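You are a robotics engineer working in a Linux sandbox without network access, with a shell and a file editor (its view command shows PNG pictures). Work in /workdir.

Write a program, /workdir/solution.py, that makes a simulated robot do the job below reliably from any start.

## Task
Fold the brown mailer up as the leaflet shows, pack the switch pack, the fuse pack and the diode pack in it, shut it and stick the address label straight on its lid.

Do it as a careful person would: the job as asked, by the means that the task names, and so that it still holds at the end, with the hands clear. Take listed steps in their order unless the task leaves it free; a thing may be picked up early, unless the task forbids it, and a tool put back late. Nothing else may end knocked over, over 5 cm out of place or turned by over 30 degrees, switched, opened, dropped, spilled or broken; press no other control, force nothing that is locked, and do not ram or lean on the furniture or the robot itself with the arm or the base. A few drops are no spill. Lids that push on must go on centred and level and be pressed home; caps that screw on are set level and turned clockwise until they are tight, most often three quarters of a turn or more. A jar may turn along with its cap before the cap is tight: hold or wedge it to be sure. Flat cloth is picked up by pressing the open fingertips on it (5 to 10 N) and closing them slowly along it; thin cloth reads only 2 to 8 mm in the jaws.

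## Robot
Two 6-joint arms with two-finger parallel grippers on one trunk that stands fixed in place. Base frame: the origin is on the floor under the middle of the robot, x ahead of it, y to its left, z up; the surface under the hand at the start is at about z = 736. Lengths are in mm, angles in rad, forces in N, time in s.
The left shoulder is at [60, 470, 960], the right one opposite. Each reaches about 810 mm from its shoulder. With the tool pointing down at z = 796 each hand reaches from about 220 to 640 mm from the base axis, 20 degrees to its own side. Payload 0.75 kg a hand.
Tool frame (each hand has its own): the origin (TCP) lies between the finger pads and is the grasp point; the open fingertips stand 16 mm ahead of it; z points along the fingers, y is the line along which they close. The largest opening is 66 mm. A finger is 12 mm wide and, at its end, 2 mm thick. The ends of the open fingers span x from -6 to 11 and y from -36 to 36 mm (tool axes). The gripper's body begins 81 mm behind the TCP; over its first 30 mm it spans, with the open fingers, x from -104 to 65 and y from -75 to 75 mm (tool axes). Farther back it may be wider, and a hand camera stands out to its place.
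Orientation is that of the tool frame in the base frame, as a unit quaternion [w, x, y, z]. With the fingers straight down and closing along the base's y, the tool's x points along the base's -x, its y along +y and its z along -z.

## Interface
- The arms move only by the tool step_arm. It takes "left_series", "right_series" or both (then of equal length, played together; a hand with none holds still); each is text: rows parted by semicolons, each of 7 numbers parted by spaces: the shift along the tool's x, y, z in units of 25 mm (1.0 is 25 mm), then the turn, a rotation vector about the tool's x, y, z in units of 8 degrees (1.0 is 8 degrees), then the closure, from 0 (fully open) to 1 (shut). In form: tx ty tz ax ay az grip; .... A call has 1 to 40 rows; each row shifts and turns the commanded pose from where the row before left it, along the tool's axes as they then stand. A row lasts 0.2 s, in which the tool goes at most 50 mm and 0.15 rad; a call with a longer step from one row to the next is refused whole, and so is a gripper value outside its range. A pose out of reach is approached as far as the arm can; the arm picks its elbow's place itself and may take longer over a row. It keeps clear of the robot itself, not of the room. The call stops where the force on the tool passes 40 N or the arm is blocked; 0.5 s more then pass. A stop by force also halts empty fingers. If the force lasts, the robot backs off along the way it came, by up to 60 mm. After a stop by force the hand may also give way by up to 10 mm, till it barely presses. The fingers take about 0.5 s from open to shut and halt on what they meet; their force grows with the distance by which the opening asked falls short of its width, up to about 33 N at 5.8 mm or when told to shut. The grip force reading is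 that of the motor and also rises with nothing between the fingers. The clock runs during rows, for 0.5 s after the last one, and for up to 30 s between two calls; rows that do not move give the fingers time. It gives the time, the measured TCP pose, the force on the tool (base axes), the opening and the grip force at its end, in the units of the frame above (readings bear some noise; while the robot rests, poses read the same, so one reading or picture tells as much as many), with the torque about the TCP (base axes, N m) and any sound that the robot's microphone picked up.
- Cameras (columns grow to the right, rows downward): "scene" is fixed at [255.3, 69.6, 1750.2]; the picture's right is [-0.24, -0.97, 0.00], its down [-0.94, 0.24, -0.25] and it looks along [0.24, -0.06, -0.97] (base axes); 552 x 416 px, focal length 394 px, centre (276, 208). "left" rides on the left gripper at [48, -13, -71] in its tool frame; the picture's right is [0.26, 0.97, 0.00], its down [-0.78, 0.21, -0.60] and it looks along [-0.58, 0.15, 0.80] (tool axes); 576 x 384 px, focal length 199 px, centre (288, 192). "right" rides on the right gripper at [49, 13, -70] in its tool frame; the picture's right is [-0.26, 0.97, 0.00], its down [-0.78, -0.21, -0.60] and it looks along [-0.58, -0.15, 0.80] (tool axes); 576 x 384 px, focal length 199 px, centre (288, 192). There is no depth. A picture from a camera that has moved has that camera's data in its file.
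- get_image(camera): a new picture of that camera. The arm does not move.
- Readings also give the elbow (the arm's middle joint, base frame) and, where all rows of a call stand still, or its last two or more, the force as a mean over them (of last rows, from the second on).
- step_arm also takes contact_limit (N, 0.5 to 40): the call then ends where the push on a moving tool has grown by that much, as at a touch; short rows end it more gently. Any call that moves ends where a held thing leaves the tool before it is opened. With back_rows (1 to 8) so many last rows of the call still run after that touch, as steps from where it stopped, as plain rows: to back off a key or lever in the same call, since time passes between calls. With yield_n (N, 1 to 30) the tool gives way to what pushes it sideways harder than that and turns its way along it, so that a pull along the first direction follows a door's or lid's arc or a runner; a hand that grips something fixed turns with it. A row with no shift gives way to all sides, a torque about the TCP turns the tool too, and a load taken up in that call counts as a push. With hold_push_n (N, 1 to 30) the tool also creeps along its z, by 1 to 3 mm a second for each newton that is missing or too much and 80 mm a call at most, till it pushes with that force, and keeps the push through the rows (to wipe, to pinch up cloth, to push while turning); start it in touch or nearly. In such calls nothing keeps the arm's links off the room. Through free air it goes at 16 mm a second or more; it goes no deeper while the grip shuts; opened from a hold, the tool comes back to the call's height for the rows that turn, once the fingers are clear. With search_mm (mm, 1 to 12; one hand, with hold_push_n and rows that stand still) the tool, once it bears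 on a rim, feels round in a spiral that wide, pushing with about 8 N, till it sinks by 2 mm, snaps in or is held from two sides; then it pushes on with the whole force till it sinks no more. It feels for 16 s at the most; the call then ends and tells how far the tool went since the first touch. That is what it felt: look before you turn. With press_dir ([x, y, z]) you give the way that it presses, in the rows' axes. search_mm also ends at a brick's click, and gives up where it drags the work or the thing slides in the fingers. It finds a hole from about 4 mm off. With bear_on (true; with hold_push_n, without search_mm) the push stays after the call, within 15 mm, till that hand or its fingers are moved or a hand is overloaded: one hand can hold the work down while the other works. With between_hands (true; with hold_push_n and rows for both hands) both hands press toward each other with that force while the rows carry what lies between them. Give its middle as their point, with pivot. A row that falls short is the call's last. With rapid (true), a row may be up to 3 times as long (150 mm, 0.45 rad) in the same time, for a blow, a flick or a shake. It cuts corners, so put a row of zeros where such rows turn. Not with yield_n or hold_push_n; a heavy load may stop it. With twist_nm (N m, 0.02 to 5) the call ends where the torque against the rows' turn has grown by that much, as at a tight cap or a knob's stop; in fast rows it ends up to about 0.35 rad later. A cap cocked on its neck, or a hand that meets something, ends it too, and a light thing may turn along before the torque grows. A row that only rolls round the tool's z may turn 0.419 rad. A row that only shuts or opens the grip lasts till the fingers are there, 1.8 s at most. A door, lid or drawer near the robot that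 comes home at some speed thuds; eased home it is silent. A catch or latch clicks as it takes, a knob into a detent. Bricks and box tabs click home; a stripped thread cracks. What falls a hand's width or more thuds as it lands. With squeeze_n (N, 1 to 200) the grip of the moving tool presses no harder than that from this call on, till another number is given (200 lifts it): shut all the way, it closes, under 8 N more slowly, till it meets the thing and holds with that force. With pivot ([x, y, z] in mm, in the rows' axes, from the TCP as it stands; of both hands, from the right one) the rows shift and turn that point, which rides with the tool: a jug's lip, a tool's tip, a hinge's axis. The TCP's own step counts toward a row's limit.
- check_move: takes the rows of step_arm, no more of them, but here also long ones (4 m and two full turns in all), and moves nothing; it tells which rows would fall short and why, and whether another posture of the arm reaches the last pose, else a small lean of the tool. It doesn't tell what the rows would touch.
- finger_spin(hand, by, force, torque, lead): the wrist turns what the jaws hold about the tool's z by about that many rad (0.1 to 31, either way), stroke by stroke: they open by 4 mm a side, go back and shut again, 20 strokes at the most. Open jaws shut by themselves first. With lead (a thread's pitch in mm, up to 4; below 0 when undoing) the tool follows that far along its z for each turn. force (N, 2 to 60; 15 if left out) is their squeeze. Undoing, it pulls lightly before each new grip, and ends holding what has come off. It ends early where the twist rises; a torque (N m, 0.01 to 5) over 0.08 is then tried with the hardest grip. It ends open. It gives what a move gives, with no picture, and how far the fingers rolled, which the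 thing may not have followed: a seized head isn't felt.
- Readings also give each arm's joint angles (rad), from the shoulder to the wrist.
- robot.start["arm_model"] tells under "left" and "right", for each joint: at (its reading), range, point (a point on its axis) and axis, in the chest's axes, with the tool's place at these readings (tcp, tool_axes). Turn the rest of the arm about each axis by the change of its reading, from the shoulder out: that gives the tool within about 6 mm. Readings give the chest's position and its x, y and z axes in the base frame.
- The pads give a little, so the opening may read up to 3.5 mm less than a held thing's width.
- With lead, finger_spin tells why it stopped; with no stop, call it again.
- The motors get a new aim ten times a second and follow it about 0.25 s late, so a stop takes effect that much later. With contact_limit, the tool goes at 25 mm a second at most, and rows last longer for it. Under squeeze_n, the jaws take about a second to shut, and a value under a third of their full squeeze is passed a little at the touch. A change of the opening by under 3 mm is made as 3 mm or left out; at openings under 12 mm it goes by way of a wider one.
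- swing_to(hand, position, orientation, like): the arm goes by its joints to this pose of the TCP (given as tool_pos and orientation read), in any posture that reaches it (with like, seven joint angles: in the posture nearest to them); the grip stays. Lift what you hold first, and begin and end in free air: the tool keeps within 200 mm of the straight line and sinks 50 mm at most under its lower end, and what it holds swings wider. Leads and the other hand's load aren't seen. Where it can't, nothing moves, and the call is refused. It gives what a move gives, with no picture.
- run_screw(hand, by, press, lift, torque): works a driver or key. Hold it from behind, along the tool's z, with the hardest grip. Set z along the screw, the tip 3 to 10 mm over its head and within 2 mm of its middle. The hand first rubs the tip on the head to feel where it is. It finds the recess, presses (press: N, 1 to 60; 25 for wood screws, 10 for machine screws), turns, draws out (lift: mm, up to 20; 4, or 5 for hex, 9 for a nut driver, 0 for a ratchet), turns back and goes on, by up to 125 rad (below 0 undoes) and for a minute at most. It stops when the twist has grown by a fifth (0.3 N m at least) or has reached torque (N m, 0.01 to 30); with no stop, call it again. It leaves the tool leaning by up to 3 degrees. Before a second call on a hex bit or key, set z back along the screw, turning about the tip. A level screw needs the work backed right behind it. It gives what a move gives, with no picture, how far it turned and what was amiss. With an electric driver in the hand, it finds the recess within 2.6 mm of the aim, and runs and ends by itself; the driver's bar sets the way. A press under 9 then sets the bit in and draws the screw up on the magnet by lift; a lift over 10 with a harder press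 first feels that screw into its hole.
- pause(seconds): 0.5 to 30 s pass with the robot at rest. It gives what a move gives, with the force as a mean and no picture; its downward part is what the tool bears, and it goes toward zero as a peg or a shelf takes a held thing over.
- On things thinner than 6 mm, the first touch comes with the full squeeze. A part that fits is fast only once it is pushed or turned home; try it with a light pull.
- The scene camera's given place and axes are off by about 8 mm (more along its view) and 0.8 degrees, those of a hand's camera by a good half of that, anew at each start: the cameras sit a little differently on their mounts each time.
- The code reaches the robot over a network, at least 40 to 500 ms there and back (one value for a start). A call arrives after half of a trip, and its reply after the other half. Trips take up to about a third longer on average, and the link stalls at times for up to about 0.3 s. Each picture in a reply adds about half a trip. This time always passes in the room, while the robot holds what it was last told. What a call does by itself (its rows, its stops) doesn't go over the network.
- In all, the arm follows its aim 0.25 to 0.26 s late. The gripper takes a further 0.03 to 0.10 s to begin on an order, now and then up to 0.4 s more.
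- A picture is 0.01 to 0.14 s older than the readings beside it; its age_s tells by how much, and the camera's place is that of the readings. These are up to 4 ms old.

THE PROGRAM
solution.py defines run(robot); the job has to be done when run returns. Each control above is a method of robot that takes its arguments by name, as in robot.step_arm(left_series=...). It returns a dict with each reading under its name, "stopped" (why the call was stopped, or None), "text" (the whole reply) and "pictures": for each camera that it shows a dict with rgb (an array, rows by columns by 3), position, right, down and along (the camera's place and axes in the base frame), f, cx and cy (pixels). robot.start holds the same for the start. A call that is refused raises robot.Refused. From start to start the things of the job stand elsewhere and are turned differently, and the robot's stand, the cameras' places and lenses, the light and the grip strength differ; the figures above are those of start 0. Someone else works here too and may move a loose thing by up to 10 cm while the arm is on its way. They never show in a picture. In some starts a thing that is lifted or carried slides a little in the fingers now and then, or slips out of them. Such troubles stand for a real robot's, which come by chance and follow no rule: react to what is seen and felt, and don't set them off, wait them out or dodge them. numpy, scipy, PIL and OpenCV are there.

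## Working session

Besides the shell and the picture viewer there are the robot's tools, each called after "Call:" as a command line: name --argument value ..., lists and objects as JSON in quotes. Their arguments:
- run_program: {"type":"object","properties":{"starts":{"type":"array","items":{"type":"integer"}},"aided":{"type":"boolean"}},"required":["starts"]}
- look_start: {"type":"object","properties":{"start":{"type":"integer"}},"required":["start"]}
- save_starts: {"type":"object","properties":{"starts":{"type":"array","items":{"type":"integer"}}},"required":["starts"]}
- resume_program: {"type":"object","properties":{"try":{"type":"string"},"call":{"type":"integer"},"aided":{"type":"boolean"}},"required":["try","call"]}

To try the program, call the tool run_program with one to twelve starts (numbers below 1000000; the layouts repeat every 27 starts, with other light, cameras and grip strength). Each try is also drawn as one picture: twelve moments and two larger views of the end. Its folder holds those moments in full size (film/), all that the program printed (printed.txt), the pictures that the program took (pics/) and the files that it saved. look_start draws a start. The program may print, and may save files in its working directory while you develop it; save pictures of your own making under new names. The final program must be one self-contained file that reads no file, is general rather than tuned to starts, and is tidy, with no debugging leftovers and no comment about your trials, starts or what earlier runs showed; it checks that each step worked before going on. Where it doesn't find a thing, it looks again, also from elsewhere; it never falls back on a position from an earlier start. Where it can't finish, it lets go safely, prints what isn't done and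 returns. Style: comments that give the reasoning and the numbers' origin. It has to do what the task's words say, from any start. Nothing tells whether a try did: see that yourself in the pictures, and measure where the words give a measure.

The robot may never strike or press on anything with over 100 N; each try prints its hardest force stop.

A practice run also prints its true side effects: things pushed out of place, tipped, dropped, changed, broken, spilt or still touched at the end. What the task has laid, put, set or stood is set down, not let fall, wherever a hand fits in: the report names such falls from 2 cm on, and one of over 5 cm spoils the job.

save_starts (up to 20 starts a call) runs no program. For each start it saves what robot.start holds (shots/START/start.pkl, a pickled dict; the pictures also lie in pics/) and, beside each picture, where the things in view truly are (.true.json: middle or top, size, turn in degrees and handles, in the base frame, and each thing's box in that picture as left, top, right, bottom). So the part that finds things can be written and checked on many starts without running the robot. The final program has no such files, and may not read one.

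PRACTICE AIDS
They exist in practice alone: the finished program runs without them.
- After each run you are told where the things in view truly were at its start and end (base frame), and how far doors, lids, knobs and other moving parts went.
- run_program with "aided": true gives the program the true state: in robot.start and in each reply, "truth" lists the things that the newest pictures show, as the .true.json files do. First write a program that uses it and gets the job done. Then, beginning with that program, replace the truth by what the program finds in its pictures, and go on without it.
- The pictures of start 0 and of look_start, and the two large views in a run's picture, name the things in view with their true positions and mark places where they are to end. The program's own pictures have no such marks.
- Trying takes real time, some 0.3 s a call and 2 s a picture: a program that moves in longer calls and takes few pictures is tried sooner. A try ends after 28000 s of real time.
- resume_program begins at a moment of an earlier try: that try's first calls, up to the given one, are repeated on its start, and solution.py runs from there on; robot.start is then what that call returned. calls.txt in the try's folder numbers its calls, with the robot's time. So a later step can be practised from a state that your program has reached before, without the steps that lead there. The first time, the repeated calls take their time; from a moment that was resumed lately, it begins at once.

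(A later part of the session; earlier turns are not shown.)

```bash
cd /workdir && cat src/50_room.py src/80_fetching.py
```

```text
# ---------------------------------------------------------------------------
# The other things on the table
# ---------------------------------------------------------------------------

PACKS = {'switch pack': (56.0, 40.0), 'fuse pack': (52.0, 32.0), 'diode pack': (58.0, 36.0)}
PACK_HEIGHT = 16.0
LABEL = (70.0, 46.0)
LABEL_HEIGHT = 75.5
# The label lies on its feeder's front edge; the feeder's middle is this far along the label's y.
FEEDER, FEEDER_BEHIND = (120.0, 120.0), 60.0

# How things look from above: rectangles round one middle, with colours divided by the table's.
WHITE = (1.6, 1.4, 1.25)
LOOKS = {name: [(size, colour), (np.multiply(size, (0.89, 0.74)), WHITE)] for (name, size), colour
         in zip(PACKS.items(), ((0.35, 0.6, 1.05), (1.5, 0.35, 0.27), (0.5, 0.9, 0.48)))}
LOOKS['label'] = [(LABEL, WHITE)]
ON_TABLE, ON_FEEDER, ON_CARD = (1.0, 1.0, 1.0), (0.5, 0.47, 0.45), (0.9, 0.62, 0.42)
SURE = 0.6  # a thing's picture correlates with its looks by more than this, and nothing else does


def hues(rgb, brightness):
    """Two colour ratios and the brightness, with the given weight; all are 0 on the table."""
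    red, green, blue = np.moveaxis(rgb, 2, 0)
    grey = rgb.mean(2)
    return np.dstack([(red - blue) / (grey + 0.1), (2 * green - red - blue) / (grey + 0.1), brightness * (grey - 1)])


def spot(view, name, ground, near, spread, yaws, cell):
    """Find a pack or the label by its looks on a ground of this colour; near is at the height of its top.
    Gives the correlation and the pose of its top."""
    width, brightness = (100, 3.0) if name == 'label' else (80, 0.4)

    def draw(yaw, ticks):
        local = apply(turn(Z, -yaw), np.stack(np.meshgrid(ticks, ticks, [0.0]), -1)[:, :, 0])
        rgb = np.full(local.shape, ground)
        for size, colour in LOOKS[name]:
            inside = (np.divide(size, 2) - abs(local[..., :2])).min(-1)
            rgb += (colour - rgb) * np.clip(inside / cell + 0.5, 0, 1)[..., None]
        return hues(cv2.GaussianBlur(rgb, (0, 0), 0.8), brightness)

    return best_match(view, hues(view.rgb, brightness), draw, width, np.asarray(near), spread, yaws, cell,
                      cv2.TM_CCOEFF_NORMED)


def spot_loose(view, name, table_z):
    """The same anywhere on the table.  The label's feeder faces the robot."""
    if name in PACKS:
        return spot(view, name, ON_TABLE, (480, 0, table_z + PACK_HEIGHT), 390, range(0, 180, 10), 3)
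    return spot(view, name, ON_FEEDER, (560, 100, table_z + LABEL_HEIGHT), 280, range(-175, 0, 5), 3)


def spot_closely(view, name, ground, guess, spread=25.0, turns=24):
    """The same for a thing whose pose is roughly known; it need not lie level."""
    score, view = 0.0, copy.copy(view)
    for spread, yaws, cell in ((spread, range(-turns, turns + 1, 4), 2.0), (3.0, np.arange(-4, 4.1, 0.5), 0.7)):
        eye, view.pose = view.pose, inverse(guess) @ view.pose
        score, found = spot(view, name, ground, np.zeros(3), spread, yaws, cell)
        guess, view.pose = guess @ found, eye
    return score, guess


def disc(radius):
    return cv2.getStructuringElement(cv2.MORPH_ELLIPSE, (2 * int(radius) + 1,) * 2)


def morph(mask, operation, radius):
    return cv2.morphologyEx(mask.astype(np.uint8), operation, disc(radius)) > 0


def rectangle_corners(size, z=0.0):
    return np.array([(-1, -1, 1), (1, -1, 1), (1, 1, 1), (-1, 1, 1)]) * [size[0] / 2, size[1] / 2, z]


class Room:
    """What hands and mailer have to keep clear of, as plan views with a height each.

    A thing's picture, cast on the table from the scene camera, covers its true
    footprint, so the plans err on the safe side."""

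    CELL = 4.0
    XS, YS = np.arange(-200, 1200, CELL), np.arange(-1100, 1100, CELL)
    # The robot's mounting plate ends at this x and z; a turret stands under each shoulder.
    PLATE_X, PLATE_Z, TURRET = 187.0, 833.0, 85.0
    nudging = False  # whether the mailer may push packs aside, for want of another way

    def __init__(self, view, mailer, found):
        self.table_z, label = mailer.pose[2, 3], found['label']
        self.places = np.stack(np.meshgrid(self.XS, self.YS, [self.table_z], indexing='ij'), -1)[:, :, 0]
        pixels = view.project(self.places)
        bare = (cv2.GaussianBlur(abs(view.warmth), (0, 0), 1) < 0.085) & view.table & (view.grey > 0.5)
        plate = self.places[..., 0] < self.PLATE_X
        bare = self.large(morph((sample(bare, pixels) > 0.5) & ~plate, cv2.MORPH_OPEN, 2))
        hull = cv2.convexHull(self.places[bare][:, :2].astype(np.float32))
        hull = cv2.approxPolyDP(hull, 6, True)[:, 0]
        sides = np.roll(hull, -1, 0) - hull
        self.inward = -unit(sides[sides[:, 0].argmin()])  # along the table's left edge
        rightward = self.inward[::-1] * [1, -1]
        self.off_table = self.distances(self.polygon(hull))
        self.from_edge = self.distances(~self.polygon(hull))
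        # The table goes on behind the leaflets and to the right of the picture.
        top = self.polygon(np.concatenate([hull + a * self.inward + b * rightward
                                           for a in (0, 500) for b in (0, 500)]))
        known = [mailer.corners(name) for name in NAMES]
        known += [apply(found[name], rectangle_corners(size)) for name, size in PACKS.items()]
        feeder = np.concatenate([apply(label, rectangle_corners(FEEDER, z) + FEEDER_BEHIND * Y)
                                 for z in (0, -LABEL_HEIGHT)])
        known += [feeder, apply(label, rectangle_corners(LABEL))]
        known = np.any([self.polygon(view.ground(view.project(c), self.table_z)) for c in known], 0)
        things = morph(top & ~plate & ~morph(bare, cv2.MORPH_DILATE, 1) & ~morph(known, cv2.MORPH_DILATE, 3),
                       cv2.MORPH_OPEN, 3)
        depth = self.places[..., :2] @ self.inward - (hull @ self.inward).min()
        turrets = np.any([norm((self.places - s) * LEVEL) < self.TURRET for s in SHOULDER.values()], 0)
        # Small things are as low as the wooden block, large ones as the torch; the leaflets stand at the back.
        self.layers = {'things': (self.distances(things), self.table_z + 40),
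                       'large things': (self.distances(self.large(things)), self.table_z + 82),
                       'leaflets': (self.distances(self.large(things & (depth > 400))), self.table_z + 270),
                       'feeder': (self.distances(self.polygon(feeder)), label[2, 3]),
                       'label': (self.distances(self.polygon(apply(label, rectangle_corners(LABEL)))), label[2, 3]),
                       'plate': (self.distances(plate), self.PLATE_Z),
                       'turrets': (self.distances(turrets), 1000.0)}
        self.put_packs(found)

    def put_packs(self, poses, wanted=None):
        """The mailer keeps clear of all packs, the hands only of those that they are not after."""
        for layer, names in (('all packs', set(PACKS)), ('packs', set(PACKS) - {wanted})):
            plan = np.zeros(self.places.shape[:2], bool)
            for name in names & set(poses):
                plan |= self.polygon(apply(poses[name], rectangle_corners(PACKS[name])))
            self.layers[layer] = (self.distances(plan), self.table_z + PACK_HEIGHT)

    def polygon(self, points):
        """The plan of the points' convex hull."""
        cells = np.rint((points[:, :2] - [self.XS[0], self.YS[0]]) / self.CELL).astype(np.int32)
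        plan = np.zeros(self.places.shape[:2], np.uint8)
        return cv2.fillConvexPoly(plan, cv2.convexHull(cells[:, ::-1].copy()), 1) > 0

    def large(self, plan):
        """The plan's connected patches of more than 80 cm2."""
        labels, _ = ndimage.label(plan)
        return plan & (np.bincount(labels.ravel())[labels] * self.CELL ** 2 > 8000)

    def distances(self, plan):
        cells = cv2.distanceTransform((~plan).astype(np.uint8), cv2.DIST_L2, cv2.DIST_MASK_PRECISE)
        return np.minimum(cells, 1000) * np.float32(self.CELL)

    def cells(self, points):
        return tuple(np.clip((points[..., k] - ticks[0]) / self.CELL + 0.5, 0, len(ticks) - 1).astype(np.int32)
                     for k, ticks in enumerate((self.XS, self.YS)))

    def clearance(self, balls, layers=None):
        """The least gap between a set of balls and the things in the room."""
        cells, nearest = self.cells(balls), np.inf
        for distances, top in (self.layers[name] for name in layers or self.layers.keys() - {'all packs'}):
            nearest = np.minimum(nearest, distances[cells] ** 2 + np.maximum(balls[..., 2] - top, 0) ** 2)
        return (np.sqrt(nearest) - balls[..., 3]).min(-1)

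    def crowding(self, mailer, stations):
        """How badly the mailer, in its present shape, lies at these stations: from 0 (well) to 1 (not at all)."""
        rim = apply(mailer.at(np.eye(4)).frames[EDGE_PANEL], EDGE_POINT)[::3]
        rim = moved_balls(stations, np.c_[rim, np.zeros(len(rim))])
        raised = rim[:, rim[0, :, 2] > self.table_z + 25]
        corners = moved_balls(stations, np.c_[PANELS['bottom'].outline, np.zeros((4, 2))])
        tight = [(35 - self.clearance(rim, ('things', 'large things', 'feeder'))) / 30,
                 np.minimum((35 - self.clearance(rim, ['all packs'])) / 27, 0.9 if self.nudging else 1.1),
                 self.off_table[self.cells(corners)].max(1) / 45,
                 self.off_table[self.cells(rim)].max(1) / 400]
        if raised.size:
            tight.append((35 - self.clearance(raised, ('plate', 'label', 'leaflets'))) / 30)
        return np.max(tight, 0)
# ---------------------------------------------------------------------------
# Fetching and packing
# ---------------------------------------------------------------------------

PACK_SQUEEZE = 12  # the packs are light cartons


class Packer(Handler):
    def anchor(self, name):
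        return self.things[name] @ shift(-height_of(name) * Z)

    def errand(self, shape, name):
        """The delivery of a thing that has yet to be picked up.  That has its own cost, and needs room."""
        def toll(arm, ways, stations):
            stroke = taking(name, ways)
            return (way_costs(self.room, arm, stroke, anchor[None]) / 2
                    + blocking(shape, stations, swept_balls(arm, stroke, slice(None), anchor)))

        anchor = self.anchor(name)
        return delivery(shape, name, taking(name, pack_grips() if name in PACKS else label_grips()).ways, toll)

    def fetch(self, name):
        """Slide the mailer to where it can take the thing, then pick that up with the grip that suits."""
        self.wanted = name
        self.room.put_packs(self.things, name)
        task = self.errand(self.shape, name)
        suitable, anyhow = taking(name, task.strokes[0].ways), taking(name, any_grips())
        if self.within_reach(name, suitable):
            arm, stroke, way, _ = self.arrange(task)[0]
            self.pick_up(name, Part(arm, taking(name, some(stroke.ways, [way])), 0, self.anchor(name)))
        elif name not in PACKS:
            raise Setback(f'the {name} is out of reach')
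        elif self.within_reach(name, anyhow):
            pick, put = self.new_place(name, anyhow, suitable, 360)
            self.pick_up(name, pick)
            self.set_down(put)
        else:
            self.draw_out(name, *self.new_place(name, pressing(NOWHERE, [PACK_HEIGHT * Z], push=-9 * Z), anyhow, 0))

    def within_reach(self, name, stroke):
        return any(np.isfinite(way_costs(self.room, arm, stroke, self.anchor(name)[None])).any() for arm in self.rig.arms)

    def pick_up(self, name, part):
        """The thing is looked at again from close by."""
        arm, rig, first = part.arm, self.rig, self.keys(part)[0]
        self.travel({arm: (arm.solve(first.tool), first.gap), rig.other(arm): (PARKED, OPEN)})
        if name in PACKS:
            score, pose = spot_closely(rig.view(arm), name, ON_TABLE, part.anchor @ shift(PACK_HEIGHT * Z))
            if score < SURE:
                del self.things[name]
                raise Setback(f'the {name} is not where it was')
            part, rig.squeeze = part._replace(anchor=pose @ shift(-PACK_HEIGHT * Z)), PACK_SQUEEZE
        keys = self.keys(part)
        self.reach_in(part)
        rig.move(self.path(part, keys[2:3]))
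        arm.load = Load(name, some(part.stroke.ways, [part.way]), width_of(name), part.anchor)
        rig.move(self.path(part, keys[3:4]))
        if arm.reading('gripper_width') > arm.load.width + 4:
            self.let_go(arm)
            rig.move(Path(arm).wait(0.8, gap=keys[2].gap))
            raise Setback(f'the {name} is askew in the hand')
        rig.move(self.path(part, keys[4:]))
        del self.things[name]

    def new_place(self, name, stroke, then, turning):
        """Find a place nearby to which the stroke can bring a pack, turning it by up to that much, and at which
        the next stroke can take it.  The mailer is moved out of the way.  Gives the parts for both places."""
        old, room = self.anchor(name), self.room
        spots = old @ lying(*self.random.normal(0, 50, (2, 1000)), 0, self.random.uniform(0, turning, 1000))
        balls = moved_balls(spots, np.array([[0, 0, 0, 50.0]]))
        halfway = (balls + np.r_[old[:3, 3], 10]) / 2
        spots = spots[(room.clearance(np.hstack([balls, halfway])) > 0) & (room.from_edge[room.cells(balls[:, 0])] > 45)]
        costs = np.array([way_costs(room, arm, stroke, old[None]) + way_costs(room, arm, stroke, spots)
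                          + (way_costs(room, arm, then, spots).min(1) + Stations.apart(spots, old) / 100)[:, None]
                          for arm in self.rig.arms])
        if costs.min(initial=np.inf) == np.inf:
            raise Setback(f'the {name} is out of reach')
        arm, chosen, way = np.unravel_index(costs.argmin(), costs.shape)
        parts = [Part(self.rig.arms[arm], stroke, way, anchor) for anchor in (old, spots[chosen])]
        needed = np.vstack([swept_balls(*part) for part in parts])[None]
        self.arrange(stow_pack(name, pack_grips(), lambda arm, ways, stations: blocking(self.shape, stations, needed)))
        return parts

    def draw_out(self, name, start, end):
        """Slide a pack that no grip reaches by a fingertip on its top."""
        arm = start.arm
        self.travel({arm: (arm.solve(self.keys(start)[0].tool), 0), self.rig.other(arm): (PARKED, OPEN)})
        self.take_hold(start)
        self.rig.move(self.path(end, [self.keys(end)[2]._replace(speed=30)]))
        self.things[name] = end.anchor @ shift(PACK_HEIGHT * Z)
        self.lift_off(arm)
        self.park()
        self.look()

    def set_down(self, part):
        """The reverse of picking up."""
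        arm, keys = part.arm, self.keys(part)[::-1]
        self.travel({arm: (arm.solve(keys[0].tool), arm.gap)})
        self.rig.move(self.path(part, keys[:4]).wait(0.6))
        self.things[arm.load.name] = part.anchor @ shift(PACK_HEIGHT * Z)
        self.let_go(arm)
        self.rig.move(self.path(part, keys[4:]))

    def deliver(self, name):
        """Bring a pack or the label to its place, from wherever it has got to."""
        for _ in range(3):  # a pack may first have to be drawn out and turned
            if name in self.things:
                self.fetch(name)
        for arm in self.rig.arms:
            if arm.load and name in PACKS:
                self.perform(self.engage(stow_pack(name, arm.load.grip, only(arm))))
                self.let_go(arm)
            elif arm.load:
                self.apply_label(arm)
        pose = self.find(name)
        if name == 'label' and name not in self.things:
            self.perform(self.engage(press_label(self.shape, inverse(self.mailer.pose) @ pose)))
        if name not in self.things:
            self.delivered.add(name)

    def views_of(self, targets):
        """Ever more pictures: from where the cameras are, then from above each target."""
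        yield from map(self.rig.view, self.rig.arms)
        self.park()
        yield self.rig.view()
        for target, arm in itertools.product(targets, self.rig.arms):
            for posture in self.viewpoints(arm, target, (200, 320), 60, (60, 88))[:1]:
                self.travel({arm: (posture, OPEN), self.rig.other(arm): (PARKED, OPEN)})
                yield self.rig.view(arm)

    def find(self, name):
        """Look for a thing at its place in or on the mailer, and else wherever it may lie about."""
        place = self.mailer.pose @ pack_place(name) if name in PACKS else self.mailer.frame['lid'] @ LABEL_PLACE
        around = [place[:3, 3] + offset for offset in (0, 160 * Y, 160 * X, -160 * Y, -160 * X)]
        for view in self.views_of(around):
            score, pose = spot_closely(view, name, ON_CARD, place)
            if score > SURE:
                return pose
            score, pose = spot_loose(view, name, self.rig.table_z)
            if score > SURE:
                self.things[name] = pose
                return pose
        raise Setback(f'the {name} is not in sight')

    def apply_label(self, arm):
        """The label may have shifted in the fingers, so the scene camera checks it while it hovers over the lid."""
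        rig, grip = self.rig, arm.load.grip
        worker, presser = self.arrange(stick_label(self.shape, grip, only(arm)))
        if not self.approach([worker]):
            raise Setback('the mailer has moved')
        meant = arm.tool() @ turn(X, -LABEL_SLOPE * grip.finger[0], TIP) @ inverse(grip.axes[0])
        score, found = spot_closely(rig.view(), 'label', ON_CARD, meant)
        if score < SURE:
            self.let_go(arm)
            raise Setback('the label is not in the hand')
        worker.stroke.ways.axes[worker.way] = inverse(found) @ meant @ grip.axes[0]
        self.take_hold(worker)
        self.travel({presser.arm: (presser.arm.solve(self.keys(presser)[0].tool), 0)})
        self.take_hold(presser)
        self.let_go(arm)
        rig.move(self.path(worker, self.keys(worker)[3:]))
        self.lift_off(presser.arm)
```

```bash
cd /workdir && cat src/70_folding.py src/75_packing.py
```

```text
# ---------------------------------------------------------------------------
# The folds
# ---------------------------------------------------------------------------

def on_card(xs, ys):
    return [(sign * x, y, CARD) for sign in BOTH for x in xs for y in ys]


def out_of_line(across, limit):
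    """A push that is far to one side of the hold spins the blank or twists it up."""
    return lambda a, b: np.where(abs((a - b) @ across) < 1.4 * limit, ((a - b) @ across / limit) ** 4, np.inf)


def tip_up(shape):
    """With the back wall held down, all that lies before it is one long lever.
    Once that crease is broken, the blank is a seesaw."""
    if shape.angles['back wall'] > shape.angles['bottom'] + 15:
        return Task([rocking(shape, 'lid', spots_on('lid', (40, 80), (-30, 0, 30), CARD), {'bottom': shape.angles['back wall']}, 0)])
    first, last = ({'bottom': angle, 'back wall': angle, 'front wall': 8} for angle in (32, 92))
    return Task([raising(shape, 'front wall', (-50, -25, 25, 50), first, 1.8, 9, [last]),
                 pressing(shape, on_card((10, 35, 60), (70, 78)), [last], -18 * Z - 4 * Y)], out_of_line(X, 45))


# A crease springs back by nearly half, so a wall is folded until its ears meet the sides, and held there.
WALL_CREASE = 138


def fold_front_wall(shape):
    """Take the front wall while the blank is tipped up, set the bottom down and bend the wall against the table."""
    goals = {'bottom': 0, 'front wall': max(shape.slope('front wall'), 55)}, {'front wall': WALL_CREASE}, {'front wall': 88}
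    return Task([pinching(shape, 'front wall', spots_on('front wall', 42, (-55, -28, 28, 55), MID), goals, 12, carried_by('back wall'))])


def lay_down(shape):
    return Task([rocking(shape, 'bottom', on_card((60, 110, 140), (0, -30)), {'bottom': 0}, 0)])


def fold_back_wall(shape):
    """The finger starts high on the lid and slides toward its hinge, so as not to break that one."""
    ways = all_ways(spots_on('lid', (85, 110, 135), (-58, -25, 25, 58)), np.arange(30, 151, 15), (15, 22, 30, 42),
                    UPPER_ROLLS, follows=(20, 36, 52, 68))
    ways = ways._replace(cost=(ways.spot[:, 1] - ways.spot[:, 1].min()) / 25)
    stroke = sweeping(shape, 'lid', ways, 'back wall', WALL_CREASE + 5, 20, 85, ['front wall'], slide_to=35, force=3)
    holder = pressing(shape, on_card([140], (-25, 0, 25)), [{'back wall': a} for a in (120, 145)], 3 * Y - 20 * Z)
    return Task([stroke, holder], out_of_line(X, 90))


def holding_front(shape, side, places=(-28, -45, -62), slope=91, toward=0.0):
    """A pinch on the front wall, at one of these distances from its middle toward the side that is worked on."""
    spots = [(SIDES[side] * x, -94, MID) for x in places]
    return pinching(shape, 'front wall', spots, push=toward * SIDES[side] * X - 12 * Z, upright={'front wall': slope})


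EAR_CREASE = 146


def fold_back_ear(shape, side):
    """The wing stands over this ear, so the hand comes from the side and soon ducks in front of the wing.
    It pushes low down, where it hardly bends the wall."""
    name, sx = f'{side} back ear', SIDES[side]
    ways = all_ways([(118 * sx, 69, 0)], 90 - sx * np.array([60, 70, 80, 90]), (35, 40, 45, 50, 56), ALL_ROUND, follows=(15, 25, 35, 45))
    return Task([sweeping(shape, name, ways, name, EAR_CREASE, 10, 82, [name], haste=2.7, variants=[{'back wall': 92}]),
                 holding_front(shape, side)])


def fold_front_ear(shape, side):
    """This ear is open from above, so the flank of the fingers can push its top edge round."""
    name = f'{side} front ear'
    ways = all_ways([(114 * SIDES[side], -104.5, 0)], ALL_ROUND[::2], (66, 78), ALL_ROUND[::2])
    return Task([sweeping(shape.bent({'front wall': 91}), name, ways, name, EAR_CREASE, 6, 84, [name, f'{side} back ear'], heel=16),
                 holding_front(shape, side)])


def side_angles(side, *angles):
    return dict(zip(side_panels(side), angles))


def crease_top(shape, side):
    """Of the two creases at a side's top, the outer one has to be the softer, or the tab stays above its slot.
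    It is broken while the front ear still sticks out and keeps the outer wall flat."""
    _, top, inner = side_panels(side)
    return Task([scooping(shape, inner, SIDES[side] * np.array([20, 30]), top, 122, 50),
                 holding_front(shape, side, (20, 35, -20), 85, 2)], lift=TIPPING)


def holding_back(shape, side):
    """A pinch on the far wing, which keeps the back wall upright."""
    wing = f'{opposite(side)} wing'
    return pinching(shape, wing, spots_on(wing, 30, SIDES[side] * np.array([4, 14]), MID), push=-5 * Z,
                    upright={'back wall': 87, 'lid': shape.angles['lid'] + 2})


ROLL = (((0, 134, 0), 37, 8, 48), ((22, 117, 0), 36, 13, 40), ((45, 96, 0), 35, 15, 42), ((70, 76, 0), 38, 15, 46),
        ((90, 74, 0), 44, 15, 50), ((90, 82, 0), 62, 17, 50), ((90, 92, 14), 78, 22, 50), ((90, 92, 38), 90, 31, 45),
        ((90, 92, 58), 90, 43, 34), ((90, 85, 80), 90, 48, 23), ((90, 90, 90), 88, 48, 10))


def roll_side(shape, side):
    """The ears fit under a side's top only while the walls are upright, and the back wall sinks under the lid's weight.
    So the first side is only set up at first, and rolled in when the other hand is free to hold that wall."""
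    flat, first = shape.angles[f'{side} outer wall'] < 22, not shape.locked(opposite(side))
    stages = ROLL[1:] if not flat else ROLL[:5] + ROLL[3:1:-1] if first else ROLL
    holder = holding_back(shape, side) if first and not flat else holding_front(shape, side, (-20, -35, -50), 86, 2)
    return Task([rolling(holder.keys[2].shape, side_panels(side), range(-28, 29, 4), stages), holder], lift=TIPPING * flat)


def press_side(shape, side):
    """Ears on walls that lean outward prop a side's top up, so that its tabs stay short of home."""
    return Task([bearing_down(shape, f'{side} inner wall', 22)])


def fold_wing(shape, side):
    """A wing goes into the box only if it stands square, and for that it has to be doubled right over."""
    name = f'{side} wing'
    ways = astride(name, spots_on(name, 40, [SIDES[side] * -6]), SIDES[side] * np.arange(0, 51, 10), [40], finger=1)
    # Until the finger pushes along the lid, that gives way, and the box tips a little; 20 degrees stand for both.
    goals = {name: shape.angles[name] + 14, 'lid': 20}, {name: 100, 'lid': 14}, {name: 160, 'lid': shape.angles['lid']}
    return Task([doubling(shape, name, ways, goals, 3.0), holding_front(shape, side, (20, -28, -55), 89)])


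def crease_tuck(shape):
    """The tuck flap is only started, so that it keeps its spring and holds the lid shut."""
    return Task([pinching(shape, 'tuck', spots_on('tuck', 36, (-30, 0, 30), MID), ({'tuck': 100}, {'tuck': 55}), 2)])


def shut_lid(shape):
    """Bent square, the tuck flap would come down on the front wall; it clears that from 107 degrees on."""
    lid, tuck = shape.angles['lid'], shape.angles['tuck']
    stages = [(lid, angle) for angle in np.linspace(tuck, 120, 5)] + [(angle, 120) for angle in np.linspace(lid, 64, 6)[1:]]
    # The other hand holds the box down by a side's top.  It comes from outside, so as not to catch the lid.
    tops = [(sx * 81, y, 66.5) for sx in BOTH for y in (-30, -10, 10)]
    holder = pressing(shape, tops, [{'lid': a} for a in (30, 60, 80, 90)], -14 * Z)
    return Task([shutting(shape, stages), holder.keeping(holder.ways.axes[:, 0, 2] * holder.ways.spot[:, 0] < -35)])


def press_lid(shape):
    return Task([rocking(shape, 'lid', spots_on('lid', 85, (-30, 0, 30)), {'lid': 91, 'tuck': 89}, 20)])
# ---------------------------------------------------------------------------
# The packs and the label
# ---------------------------------------------------------------------------
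# A grip is the tool's pose in the frame of a thing, which lies in the middle
# of its top.  Grips take the place of the axes in a stroke's ways.

TRAY = Mailer().bent({name: 90 for name in NAMES if 'wall' in name or 'ear' in name})
NOWHERE = Mailer(shift(1e4 * X))  # for strokes that are not told in the mailer's frame
# The packs go in side by side, in this order, and close together, as the lid's wings need the room at both ends.
# For each: the x at which it enters, the x at which it ends, and how far above the floor it is let go.
# No finger fits between two packs, so the tips stay just above the neighbour's top.
PACK_PLACES = {'switch pack': (-28, -28, 0), 'fuse pack': (16, -5, 8), 'diode pack': (34, 34, 8)}
# Where the leaflet has the label, on the outside of the lid.
LABEL_PLACE = turn(X, 180, (0, 82, 0)) @ shift(18 * X)
LABEL_SLOPE = 13  # of the hand that takes the label; any flatter, and it would meet the table


def grips(spots, azimuths, elevations, rolls):
    ways = all_ways(spots, azimuths, elevations, rolls)
    return ways._replace(axes=placed(ways.axes, TIP, ways.spot), finger=np.where(ways.axes[:, 2, 1] > 0, -1, 1))


def pack_grips():
    """Across the pack, leaning along it: in the box the hand has to lean away from the lid."""
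    return grips([(x, 0, -7) for x in (-14, -7, 0, 7, 14)], (0, 180), (67, 71, 75, 79, 83), [0])


def any_grips():
    """Across the pack, leaning far along it or a little to its side."""
    ways = grips([(0, 0, -10)], range(0, 360, 90), (55, 65, 75, 85), range(0, 360, 90))
    return some(ways, abs(ways.axes[:, 1, 1]) > 0.95)


def label_grips():
    """On the edge that overhangs the feeder."""
    ways = grips([(x, -14, 0) for x in (-26, 0, 26)], np.arange(-150, -29, 15), [LABEL_SLOPE], (90, 270))
    return some(ways, abs(ways.spot[:, 0] + 34 * ways.axes[:, 0, 2]) < 13)


def height_of(name):
    return PACK_HEIGHT if name in PACKS else LABEL_HEIGHT


def width_of(name):
    return PACKS[name][1] if name in PACKS else 0.0


def taking(name, ways):
    """Pick a thing up.  This is told in a frame on the table under it.  The label is drawn off its feeder forward."""
    width, pose = width_of(name), shift(height_of(name) * Z)
    away = 10 * Z if name in PACKS else 14 * Z - 12 * Y

    def keys_for(shape, ways):
        around = Key(pose @ ways.axes, width + 22, shape, speed=30)
        held = around._replace(gap=max(width - 8, 0), wait=1.4)
        clear = held._replace(tool=shift(away) @ held.tool, wait=0.0)
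        return [backed_off(around, 55, 5), backed_off(around, 18, 0), around, held, clear, backed_off(clear, 0, 40)]

    return Stroke(NOWHERE, ways._replace(cost=np.zeros(len(ways.cost))), keys_for, picking=True)


def pack_place(name):
    return lying(PACK_PLACES[name][1], 4, CARD + PACK_HEIGHT, 90)


def either_way(ways):
    """Each grip twice: follow is by how much the thing is turned where it ends."""
    turns = np.repeat([0, 180], len(ways.cost))
    return some(ways, np.tile(np.arange(len(ways.cost)), 2))._replace(follow=turns, cost=np.zeros(len(turns)))


def stow_pack(name, ways, toll):
    """Lower a pack into the box and move it to its place, which pushes its neighbour along."""
    width, (entry, end, hover) = width_of(name), PACK_PLACES[name]
    walls = [f'{side} {part}' for side in SIDES for part in ('wall top', 'inner wall')]

    def keys_for(shape, ways):
        down = Key(shift(hover * Z) @ pack_place(name) @ turn(Z, ways.follow) @ ways.axes, width - 8, shape, walls, 20)
        entered = down._replace(tool=shift((entry - end) * X) @ down.tool)
        free = down._replace(gap=width + 6, wait=0.8)
        return [backed_off(entered, 45, 45 - hover), backed_off(entered, 0, 22 - hover), entered, down, free,
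                backed_off(free, 0, 20)._replace(speed=40), backed_off(free, 45, 45)._replace(gap=OPEN)]

    return Task([Stroke(TRAY, either_way(ways), keys_for, toll=toll)])


def stick_label(shape, ways, toll):
    """Lay the label on the lid, far edge first, so steeply that the lower finger clears the box.  The other
    hand presses it on, well away from the fingers that hold it.  Then these let go and slide out."""
    def keys_for(shape, ways):
        place = shape.frame['lid'] @ LABEL_PLACE @ turn(Z, ways.follow)
        down = Key(place @ shift(4 * Z) @ ways.axes @ turn(X, -14 * ways.finger, TIP), 0, shape, NAMES, 12, wait=0.4)
        free = down._replace(tool=down.tool @ shift(-7 * np.outer(ways.finger, Y)), gap=14.0)
        out = free._replace(tool=shift(-30 * unit(free.tool[:, :3, 2] * LEVEL)) @ free.tool, wait=0.0)
        return [backed_off(down, 0, 50), backed_off(down, 0, 26), down, free, out, backed_off(out, 50, 20)]

    ways, place = either_way(ways), shape.frame['lid'] @ LABEL_PLACE
    # Upside down the label is as straight, but it is better if it reads like the print on the lid.
    ways = ways._replace(spot=apply(place @ turn(Z, ways.follow) @ ways.axes, TIP), cost=ways.follow / 60)
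    spots = apply(place, [(x, y, 0) for x in (-22, 0, 22) for y in (-14, 14)])
    return Task([Stroke(shape, ways, keys_for, toll=toll), pressing(shape, spots, push=-8 * Z)], no_nearer_than(27))


def press_label(shape, pose):
    """Dab the label down all over; rubbing would drag the box along."""
    spots = apply(pose, [(x, y, 0) for x in (0, 14, 28, -14, -28) for y in (0, 16, -16)])

    def keys_for(shape, ways):
        dabs = [Key(touching(ways.axes, 1, 0, spot, -Z), 0, shape, speed=25, push=-7 * Z, wait=0.4) for spot in spots]
        hops = [key for dab in dabs for key in (backed_off(dab, 0, 8), dab, backed_off(dab, 0, 8))]
        return [backed_off(dabs[0], 20, 25), *hops, backed_off(dabs[0], 60, 10)._replace(gap=OPEN)]

    return Task([Stroke(shape, all_ways(spots[:1], ALL_ROUND[::2], (54, 68, 80), UPPER_ROLLS), keys_for)])


def delivery(shape, name, ways, toll):
    return stow_pack(name, ways, toll) if name in PACKS else stick_label(shape, ways, toll)


def only(chosen):
    """A toll that leaves a stroke to one arm."""
    return lambda arm, ways, stations: 0 if arm is chosen else np.inf


def blocking(shape, stations, balls):
    """By station and set of balls: inf where the mailer is in their way, else 0."""
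    balls = moved_balls(inverse(stations)[:, None], balls.reshape(-1, 4)).reshape(len(stations), *balls.shape)
    return np.where((shape.distance(balls[..., :3]) - balls[..., 3]).min(-1) > 20, 0, np.inf)
```

```bash
cd /workdir && cat src/45_shape.py && sed -n 95,220p src/60_bench.py
```

```text
def fit_mailer(views, mailer, hinges=(), reaches=(8, 5, 3, 2)):
    """Refine where the mailer lies, and the angles of these hinges, from its outline in the views.
    Each camera may give a little, by what calibration leaves."""
    own = 3 + len(hinges)
    sigma = np.r_[0.1, 20, 20, np.full(len(hinges), 0.02), np.tile(np.repeat([0.003, 0.8], 3), len(views))]
    drift = np.zeros(len(sigma))
    for reach in reaches:
        rows, offsets = [], []
        for k, view in enumerate(views):
            edges, offset = outline_offsets(view, mailer, reach)
            row = np.zeros((len(offset), len(sigma)))
            row[:, :3] = edge_wrenches(edges, mailer.pose)[:, 2:5]
            for column, name in enumerate(hinges, 3):
                lever = edge_wrenches(edges, mailer.frame[name] @ shift(PANELS[name].hinge))[:, :3] @ hinge_axis(name)
                row[:, column] = lever * np.isin(NAMES, carried_by(name))[edges.panel]
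            row[:, own + 6 * k:own + 6 * k + 6] = -edge_wrenches(edges, view.pose)
            rows.append(row)
            offsets.append(offset)
        step, _ = robust_step(np.concatenate(rows), np.concatenate(offsets), reach / 5, np.diag(sigma ** -2), drift)
        drift += step
        mailer = mailer.at(mailer.pose @ nudge(np.r_[0, 0, step[:3], 0]))
        mailer = mailer.bent({name: mailer.angles[name] + by for name, by in zip(hinges, np.degrees(step[3:]))})
        for view, twist in zip(views, step[own:].reshape(-1, 6)):
            view.pose = view.pose @ nudge(twist)
    return mailer


def likeness(views, mailer):
    """How well the views bear this shape out, as a log-likelihood ratio.  A cut edge or a fold
    in sight speaks for it if the picture has an edge along it, also between card and card,
    and against it if not.  Where there is neither card nor table, something hides the mailer."""
    sharp = np.array([*mailer.angles.values(), 90])[EDGE_HINGE] > 30
    frames = mailer.frames[EDGE_PANEL[sharp]]
    points, out = apply(frames, EDGE_POINT[sharp]), rotate(frames, EDGE_NORMAL[sharp])
    onward, total = points + np.cross(frames[:, :3, 2], out), 0.0
    for view in views:
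        pixels = view.project(points)
        shown = (mailer.cast(view.eye, points - out)[1] > -3) & (abs(pixels - view.centre) < view.centre - 3).all(1)
        pixels = pixels[shown]
        u, v = unit(view.project(onward[shown]) - pixels).T
        here, *beside = sample(view.features, pixels + np.multiply.outer([0, 4, -4], np.c_[v, -u]))
        (card, table), (rr, rd, dd) = sum(beside).T[:2], here.T[2:]
        along = np.maximum(rr * u * u + 2 * rd * u * v + dd * v * v, 1e-8)
        across = np.maximum(rr + dd - along, 1e-8)
        # A slope of 3 % a pixel is as common on true edges within the card as off them; on its outline, 5 %.
        strength = np.where(card > 1.5, np.clip(across / 0.03 ** 2, 0.03, 5), np.clip(across / 0.05 ** 2, 0.03, 1.5))
        evidence = 0.9 * np.log(strength) + 0.4 * np.log(np.clip(across / along / 4, 0.12, 6))
        evidence = np.where(card > 0.5, evidence, np.minimum(evidence, 0) * (table > 0.5))
        # Edges that coincide in the picture count once.
        _, cell, crowd = np.unique(pixels // 4 @ [1, 1000], return_inverse=True, return_counts=True)
        total += (evidence / crowd[cell]).sum()
    return total


# The ways in which the shape is varied: one hinge turns, alone or with the next one turning so that its panel keeps its slope.
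BENDS = [{name: 1} for name in NAMES if not name.endswith('inner wall')]
BENDS += [{'bottom': 1, 'back wall': 1}, {'back wall': 1, 'lid': -1}, {'lid': 1, 'tuck': -1}]
BENDS += [{f'{side} outer wall': 1, f'{side} wall top': -1} for side in SIDES]
BENDS.sort(key=lambda bend: NAMES.index(next(iter(bend))))
# The likeness that it takes to believe that a hinge has moved far although no hand was meant to move it.
SURPRISE = 70.0
ANY_ANGLE = 190


def varied(mailer, bend, by):
    """The mailer bent by this angle, or None if it could not rest so."""
    angles = {name: angle + by * bend.get(name, 0) for name, angle in mailer.angles.items()}
    # A side's top is too narrow to be seen by itself.  Of its two creases the outer one gives first.
    for _, top, inner in map(side_panels, SIDES):
        both = angles[top] + angles[inner]
        angles[top], angles[inner] = min(both, 90), max(both - 90, 0)
    if all(-8 < angle < 112 for angle in angles.values()) and -1 < angles['bottom'] < min(angles['back wall'] + 3, 70):
        return mailer.bent(angles)
    return None


def read_hinges(views, mailer, worked, others=(), doubt=0):
    """Try the hinges that were worked on over their whole range, and the others within the doubt of where they are."""
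    for bend in BENDS:
        if set(bend) <= {*worked, *others}:
            reach, price = (ANY_ANGLE, 0.1) if next(iter(bend)) in worked else (doubt, 1.0)
            trials = [(by, varied(mailer, bend, by) if by else mailer) for by in np.arange(-reach, reach + 1, 2.5)]
            mailer = max((likeness(views, trial) - price * min(SURPRISE, by ** 2 / 4), by, trial)
                         for by, trial in trials if trial)[2]
    return mailer


def creased(mailer, names):
    """Those of the hinges that are not simply flat.  Once it is raised, the lid bends under its weight."""
    return [name for name in names if mailer.angles[name] > 8 or (name == 'lid' and mailer.angles['back wall'] > 60)]


def read_mailer(views, guesses, worked=(), others=(), doubt=0):
    """Where the mailer is and what shape it has, starting from each guess.  Also gives its likeness.
    The first view is the scene camera's.  The views are left with the poses that fit best."""
    cameras = [view.pose for view in views]

    def fitted(mailer):
        for view, camera in zip(views, cameras):
            view.pose = camera
        return fit_mailer(views, mailer, creased(mailer, [*worked, *others]))

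    def best(mailers):
        return fitted(max(map(fitted, mailers), key=partial(likeness, views)))

    def located(mailer):
        # The silhouette can mislead where an arm hides much of it, so the old place is tried as well.
        _, found = search(views[0], mailer, 130, yaw_of(mailer.pose) + np.arange(-45, 46, 3))
        return best(fit_mailer([copy.copy(views[0])], start, (), (5, 3, 2)) for start in (mailer, found))

    mailer = best(read_hinges(views, located(guess), worked) for guess in guesses)
    mailer = fitted(read_hinges(views, mailer, worked, others, doubt))
    return mailer, likeness(views, mailer)
        axes = leaning(*self.random.uniform([0, elevations[0], 0], [360, elevations[1], 360], (count, 3)).T)
        aim = turn(X, self.random.uniform(-25, -5, count)) @ turn(Y, self.random.uniform(-15, 15, count))
        camera = shift(target) @ axes @ shift(np.outer(self.random.uniform(*distances, count), -Z)) @ aim
        joints = arm.solve(camera @ inverse(arm.mount))
        joints = joints[(joint_margin(joints) > 0.1) & (abs(joints[:, 3]) < 1.6)]
        other = self.rig.other(arm)
        return joints[self.clearance(arm, joints, OPEN, other.balls(other.q, other.gap)).min(-1) > clear]

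    # Finding things

    def survey(self, view):
        """Find the packs, the label and the obstacles in a scene picture taken with the arms parked."""
        self.things = {name: spot_loose(view, name, self.rig.table_z)[1] for name in LOOKS}
        self.room = Room(view, self.mailer, self.things)

    def calibrate(self):
        """The flat blank is a target of known shape.  Pictures of it from many postures
        give each arm's errors, the table's height and the scene camera's true pose."""
        rig = self.rig
        scene = rig.view()
        score, self.mailer = search(scene, Mailer(shift([450, -130, rig.table_z])), 300, range(0, 360, 4))
        if score < 0.6:
            raise Setback('the blank is not in sight')
        self.survey(scene)
        sightings = self.sight_blank(rig.left) + self.sight_blank(rig.right)
        scene = rig.view()
        _, now = search(scene, self.mailer, 130, yaw_of(self.mailer.pose) + np.arange(-40, 41, 4))
        if norm(now.corners('lid') - self.mailer.corners('lid')).max() > 20:
            raise Setback('the blank has been moved')
        self.mailer = Mailer(self.fit_arms(sightings))
        rig.table_z = self.mailer.pose[2, 3]
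        self.locate_camera(scene, 40)
        rig.scene_pose = scene.pose = self.mailer.pose @ scene.pose
        self.survey(scene)

    def fit_arms(self, sightings):
        """Set the arms' errors so that the sightings agree, but for a few that may be false.  Gives the blank's pose."""
        def misfit(x):
            for arm, errors in zip(self.rig.arms, x[4:].reshape(2, -1)):
                arm.set_errors(errors * ERROR_SIZES)
                arm.q = arm.joints()
            found = np.array([arm.tool(reading + arm.zero) @ arm.mount for arm, reading, _, _ in sightings])
            off = twist_of(inverse(lying(*x[:4]) @ [s.camera for s in sightings]) @ found)
            return np.r_[np.einsum('nij,nj->ni', [s.weight for s in sightings], off).ravel(), x[4:]]

        first = np.r_[self.mailer.pose[:3, 3], yaw_of(self.mailer.pose), np.zeros(2 * len(ERROR_SIZES))]
        for _ in range(5):
            best = optimize.least_squares(misfit, first, loss='soft_l1', f_scale=2.0).x
            errors = norm(misfit(best)[:6 * len(sightings)].reshape(-1, 6))
            if errors.max() < 8:
                return lying(*best[:4])
            del sightings[errors.argmax()]
        misfit(first)
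        raise Setback('the pictures of the blank do not agree')

    def locate_camera(self, view, spread):
        """Give the view its pose in the flat blank's frame."""
        _, seen = search(view, self.mailer, spread, yaw_of(self.mailer.pose) + np.arange(-10, 11, 2))
        view.pose = inverse(seen.pose) @ view.pose
        return fit_camera(view, Mailer())

    def sight_blank(self, arm, count=11):
        """Sightings from postures that lie far apart."""
        postures = np.concatenate([self.viewpoints(arm, apply(self.mailer.pose, [x, y, 0]), (170, 330), 70, (30, 88))
                                   for x, y in ((0, 0), (0, 140), (-80, 40), (80, 40))])
        chosen = [arm.q]
        for _ in range(count):
            apart = norm((postures[:, None] - chosen) * [3, 3, 3, 1.2, 1.5, 0.6]).min(1)
            chosen.append(postures[apart.argmax()])
        sightings, chosen = [], chosen[1:]
        while chosen:
            self.travel({arm: (chosen.pop(np.argmin(norm(np.array(chosen) - arm.q))), OPEN)}, wanted=60)
            view = self.rig.view(arm)
            information, fitting = self.locate_camera(view, 70)
            if fitting > 70:
                # The encoders' steps alone leave 1.5 mrad and 0.4 mm.
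                doubt = np.linalg.inv(information) + np.diag(np.repeat([0.0015, 0.4], 3) ** 2)
                sightings.append(Sighting(arm, arm.joints() - arm.zero, view.pose, np.linalg.cholesky(np.linalg.inv(doubt)).T))
        self.park(arm)
        if len(sightings) < 6:
            raise Setback(f'the {arm.name} camera saw too little of the blank')
        return sightings

    def look(self, *arms, guesses=(), **hinges):
        """Bring the mailer and the loose packs up to date from the scene camera and these
        arms' cameras.  Gives how well the pictures bear the mailer's shape out."""
        for arm in self.rig.arms:
            arm.foot = arm.usual_foot
        views = [self.rig.view(arm) for arm in (None, *arms)]
        self.mailer, fit = read_mailer(views, guesses or [self.mailer], **hinges)
        # What is left of an arm's errors in this posture shows in how far its camera had to give.
        for arm, view in zip(arms, views[1:]):
            arm.foot = view.pose @ inverse(arm.tool() @ arm.mount) @ arm.foot
        for name in PACKS.keys() & self.things.keys():
            score, pose = spot(views[0], name, ON_TABLE, self.things[name][:3, 3], 140, range(0, 180, 10), 3)
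            if score > SURE:
                self.things[name] = pose
        self.room.put_packs(self.things, self.wanted)
        return fit

    def aim_at(self, arm, names):
        """Bring a hand's camera to a place nearby that shows these panels well.  Tells whether there is one."""
        rim = apply(self.mailer.frames[EDGE_PANEL], EDGE_POINT - EDGE_NORMAL)[np.isin(NAMES, names)[EDGE_PANEL] & (EDGE_HINGE < 0)]
        postures = self.viewpoints(arm, rim.mean(0), (190, 340), 60, (35, 70))
        if arm.load or not len(postures):
            return False
        eyes = (arm.tool(postures) @ arm.mount)[:, :3, 3]
        hidden = np.array([(self.mailer.cast(eye, rim)[1] < -3).mean() for eye in eyes])
        costs = norm(postures - arm.q) + 4 * hidden + norm(eyes - rim.mean(0)) / 200
        self.travel({arm: (postures[costs.argmin()], OPEN)})
        return True

    def inspect(self, outcome, thorough=False):
        """See how far these hinges have got toward the outcome.  A thorough look takes none of the others for granted."""
        square = {name: 90 for side in self.latched for name in held_by(side)}
        mailer = self.mailer = self.mailer.bent(square)
        guesses = [mailer.bent({name: share * angle + (1 - share) * mailer.angles[name] for name, angle in outcome.items()})
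                   for share in ((1, 0, 0.5) if outcome else [0])]
        free = [name for name in NAMES if name not in square and not name.endswith('inner wall')]
        worked, others = ([name for name in free if (name in outcome) == wanted] for wanted in (True, False))
        self.mailer, shown = guesses[thorough and bool(outcome)], list(outcome) or NAMES
        middle = self.mailer.corners(shown[0]).mean(0)
        arms = sorted(self.rig.arms, key=lambda arm: -norm(arm.tool()[:3, 3] - middle))
        arms = [arm for arm in arms if self.aim_at(arm, shown)]
        return self.look(*arms, guesses=guesses, worked=worked, others=others if thorough else creased(mailer, others),
                         doubt=ANY_ANGLE if thorough else 20)
```

```bash
cd /workdir && cat dev/feas.py dev/x_job.py dev/rooms.py dev/t_pick.py; ls dev; ls runs | tail -12
```

```text
"""feas.py [step indices]: number of stations (of a 1/2 subsample) where each step is feasible, by layout"""
import sys,gzip,pickle; sys.path[:0]=['/workdir']
from lib import *
def bench(k):
    st=pickle.load(gzip.open(f'/workdir/mock/{k}.gz')); r=Room.__new__(Room); r.__dict__.update(st['room']); R=st['rest']; r.put_packs(R.get('things') or R['packs']); A=[]
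    for d in st['arms']: a=Arm.__new__(Arm); a.__dict__.update(d); A.append(a)
    return r,A
def tasks(want):
    sh=Mailer()
    for i,s in enumerate([*tray_steps(set()),*lid_steps()]):
        if i in want: yield s.name,sh,s.task(sh)
        sh=sh.bent(s.outcome)
def count(sh,t,B):
    o=[]
    for r,arms in B:
        P=lying(*np.meshgrid(*Stations.TICKS[:2],[r.table_z],Stations.TICKS[2],indexing='ij')).reshape(-1,4,4); P=P[np.random.default_rng(0).random(len(P))<.5]
        P=P[r.crowding(sh,P)<ROOMY]; P=P[has_room(r,t,P,ROOMY)]
        if len(P):
            A=np.array([[way_costs(r,a,k.thinned(100),P).min(1,initial=np.inf) for k in t.strokes] for a in arms]); P=P[(A[:,0]+A[::-1,1:].sum(1)).min(0)<99]
        o.append(len(P))
    return ' '.join(f'{min(v,99):2d}' for v in o)
if __name__=='__main__':
    B=[bench(k) for k in range(27)]
    for n,sh,t in tasks(list(map(int,sys.argv[1:]))): print(f'{n[-20:]:20}',count(sh,t,B),[len(k.ways.cost) for k in t.strokes],flush=True)
def main(robot):
    b=begin(robot,Job); b.work(); b.finish(); log('DONE',f'{time.time()-SPY.t0:.0f}s real')
from feas import *; from PIL import Image
T=[]
for k in sys.argv[1:]:
    r,_=bench(k); im=np.full(r.places.shape,90,np.uint8); im[r.off_table==0]=200
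    for l,c in(('things',(200,150,0)),('large things',(200,0,0)),('leaflets',(255,255,255)),('feeder',(0,0,0)),('label',(255,0,255)),('plate',(50,50,90)),('packs',(0,130,0))): im[r.layers[l][0]==0]=c
    im=np.ascontiguousarray(im[75:260,125:375][::-1,::-1]); cv2.putText(im,k,(5,20),0,.7,(0,0,255),2); T.append(im)
Image.fromarray(np.vstack([np.hstack(T[i:i+4]) for i in range(0,len(T),4)])).save('/workdir/v/s.png')
import sys,os,gzip,pickle; sys.path[:0]=['/workdir','/workdir/dev']
from solution import *; import solution as S
def bench(f):
    st=pickle.load(gzip.open(f'/workdir/runs/{f}.gz' if '/' in f else f'/workdir/mock/{f}.gz')); os.environ['STATE']=f; os.chdir('/tmp')
    class R: start=st['arms'][0]['reply']; Refused=KeyError
    return begin(R,Job)
if __name__=='__main__':
  tray=Mailer().bent({n:90 for n in NAMES if 'wall' in n or 'ear' in n}).bent({'front wall':89})
  for n in PACKS: w=placing(tray,n,pack_grips()).ways; print(n,[(int(s[0]),round(np.degrees(np.arcsin(-a[2,2]))),round(float(c),1)) for s,a,c in zip(w.spot,w.axes,w.cost)])
  print(spreading(tray).ways.cost)
  for s in range(27):
    b=bench(str(s)); o=[]
    for n in PACKS:
        w=placing(tray,n,pack_grips()).ways; t=''
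        for yaw in (0,180):
            b.packs[n]=b.packs[n]@turn(Z,yaw); t+=''.join(sorted({p.arm.name[0] for p in b.picks(n,w)}))+'/'
        o.append(t)
    print(s,*o,ps(b.label),*[f'{p.arm.name[0]}{heading(-p.grip.axes[0,:3,2])+90:.0f}' for p in b.picks('label',label_grips())][:7])
__pycache__
aid.py
base.py
cal1.pkl
cal1.py
cal2.py
cal3.py
cal4.pkl
cal4.py
cal5.py
col.py
ed.py
feas.py
half.npy
hooks.py
lg.py
looks.py
lp.py
mkrooms.py
mock.py
mot.py
moved.py
opts.py
rect0.py
rect1.py
resume.txt
rooms.py
sheet.py
st.py
st2.py
st3.py
st4.py
st5.py
t1.pkl
t1.py
t10.py
t11.py
t12.py
t13.py
t14.py
t2.py
t3.py
t4.py
t5.py
t6.py
t7.py
t8.py
t9.py
t_pick.py
t_pick2.py
t_pick3.py
t_pick4.py
tr.py
tr2.py
tr3.py
tr4.py
util.py
v1.py
v2.py
v3.py
v4.py
v5.py
ways.py
why.py
words.py
x_back.py
x_cal.py
x_creep.py
x_job.py
x_label.py
x_lag.py
x_lid.py
x_lock.py
x_one.py
x_pack.py
x_park.py
x_pry.py
x_scoop.py
x_see.py
x_slow.py
101_start6
101_start7
101_start9
102_start2
103_start1
103_start19
103_start2
103_start3
103_start4
103_start5
103_start7
103_start9
```

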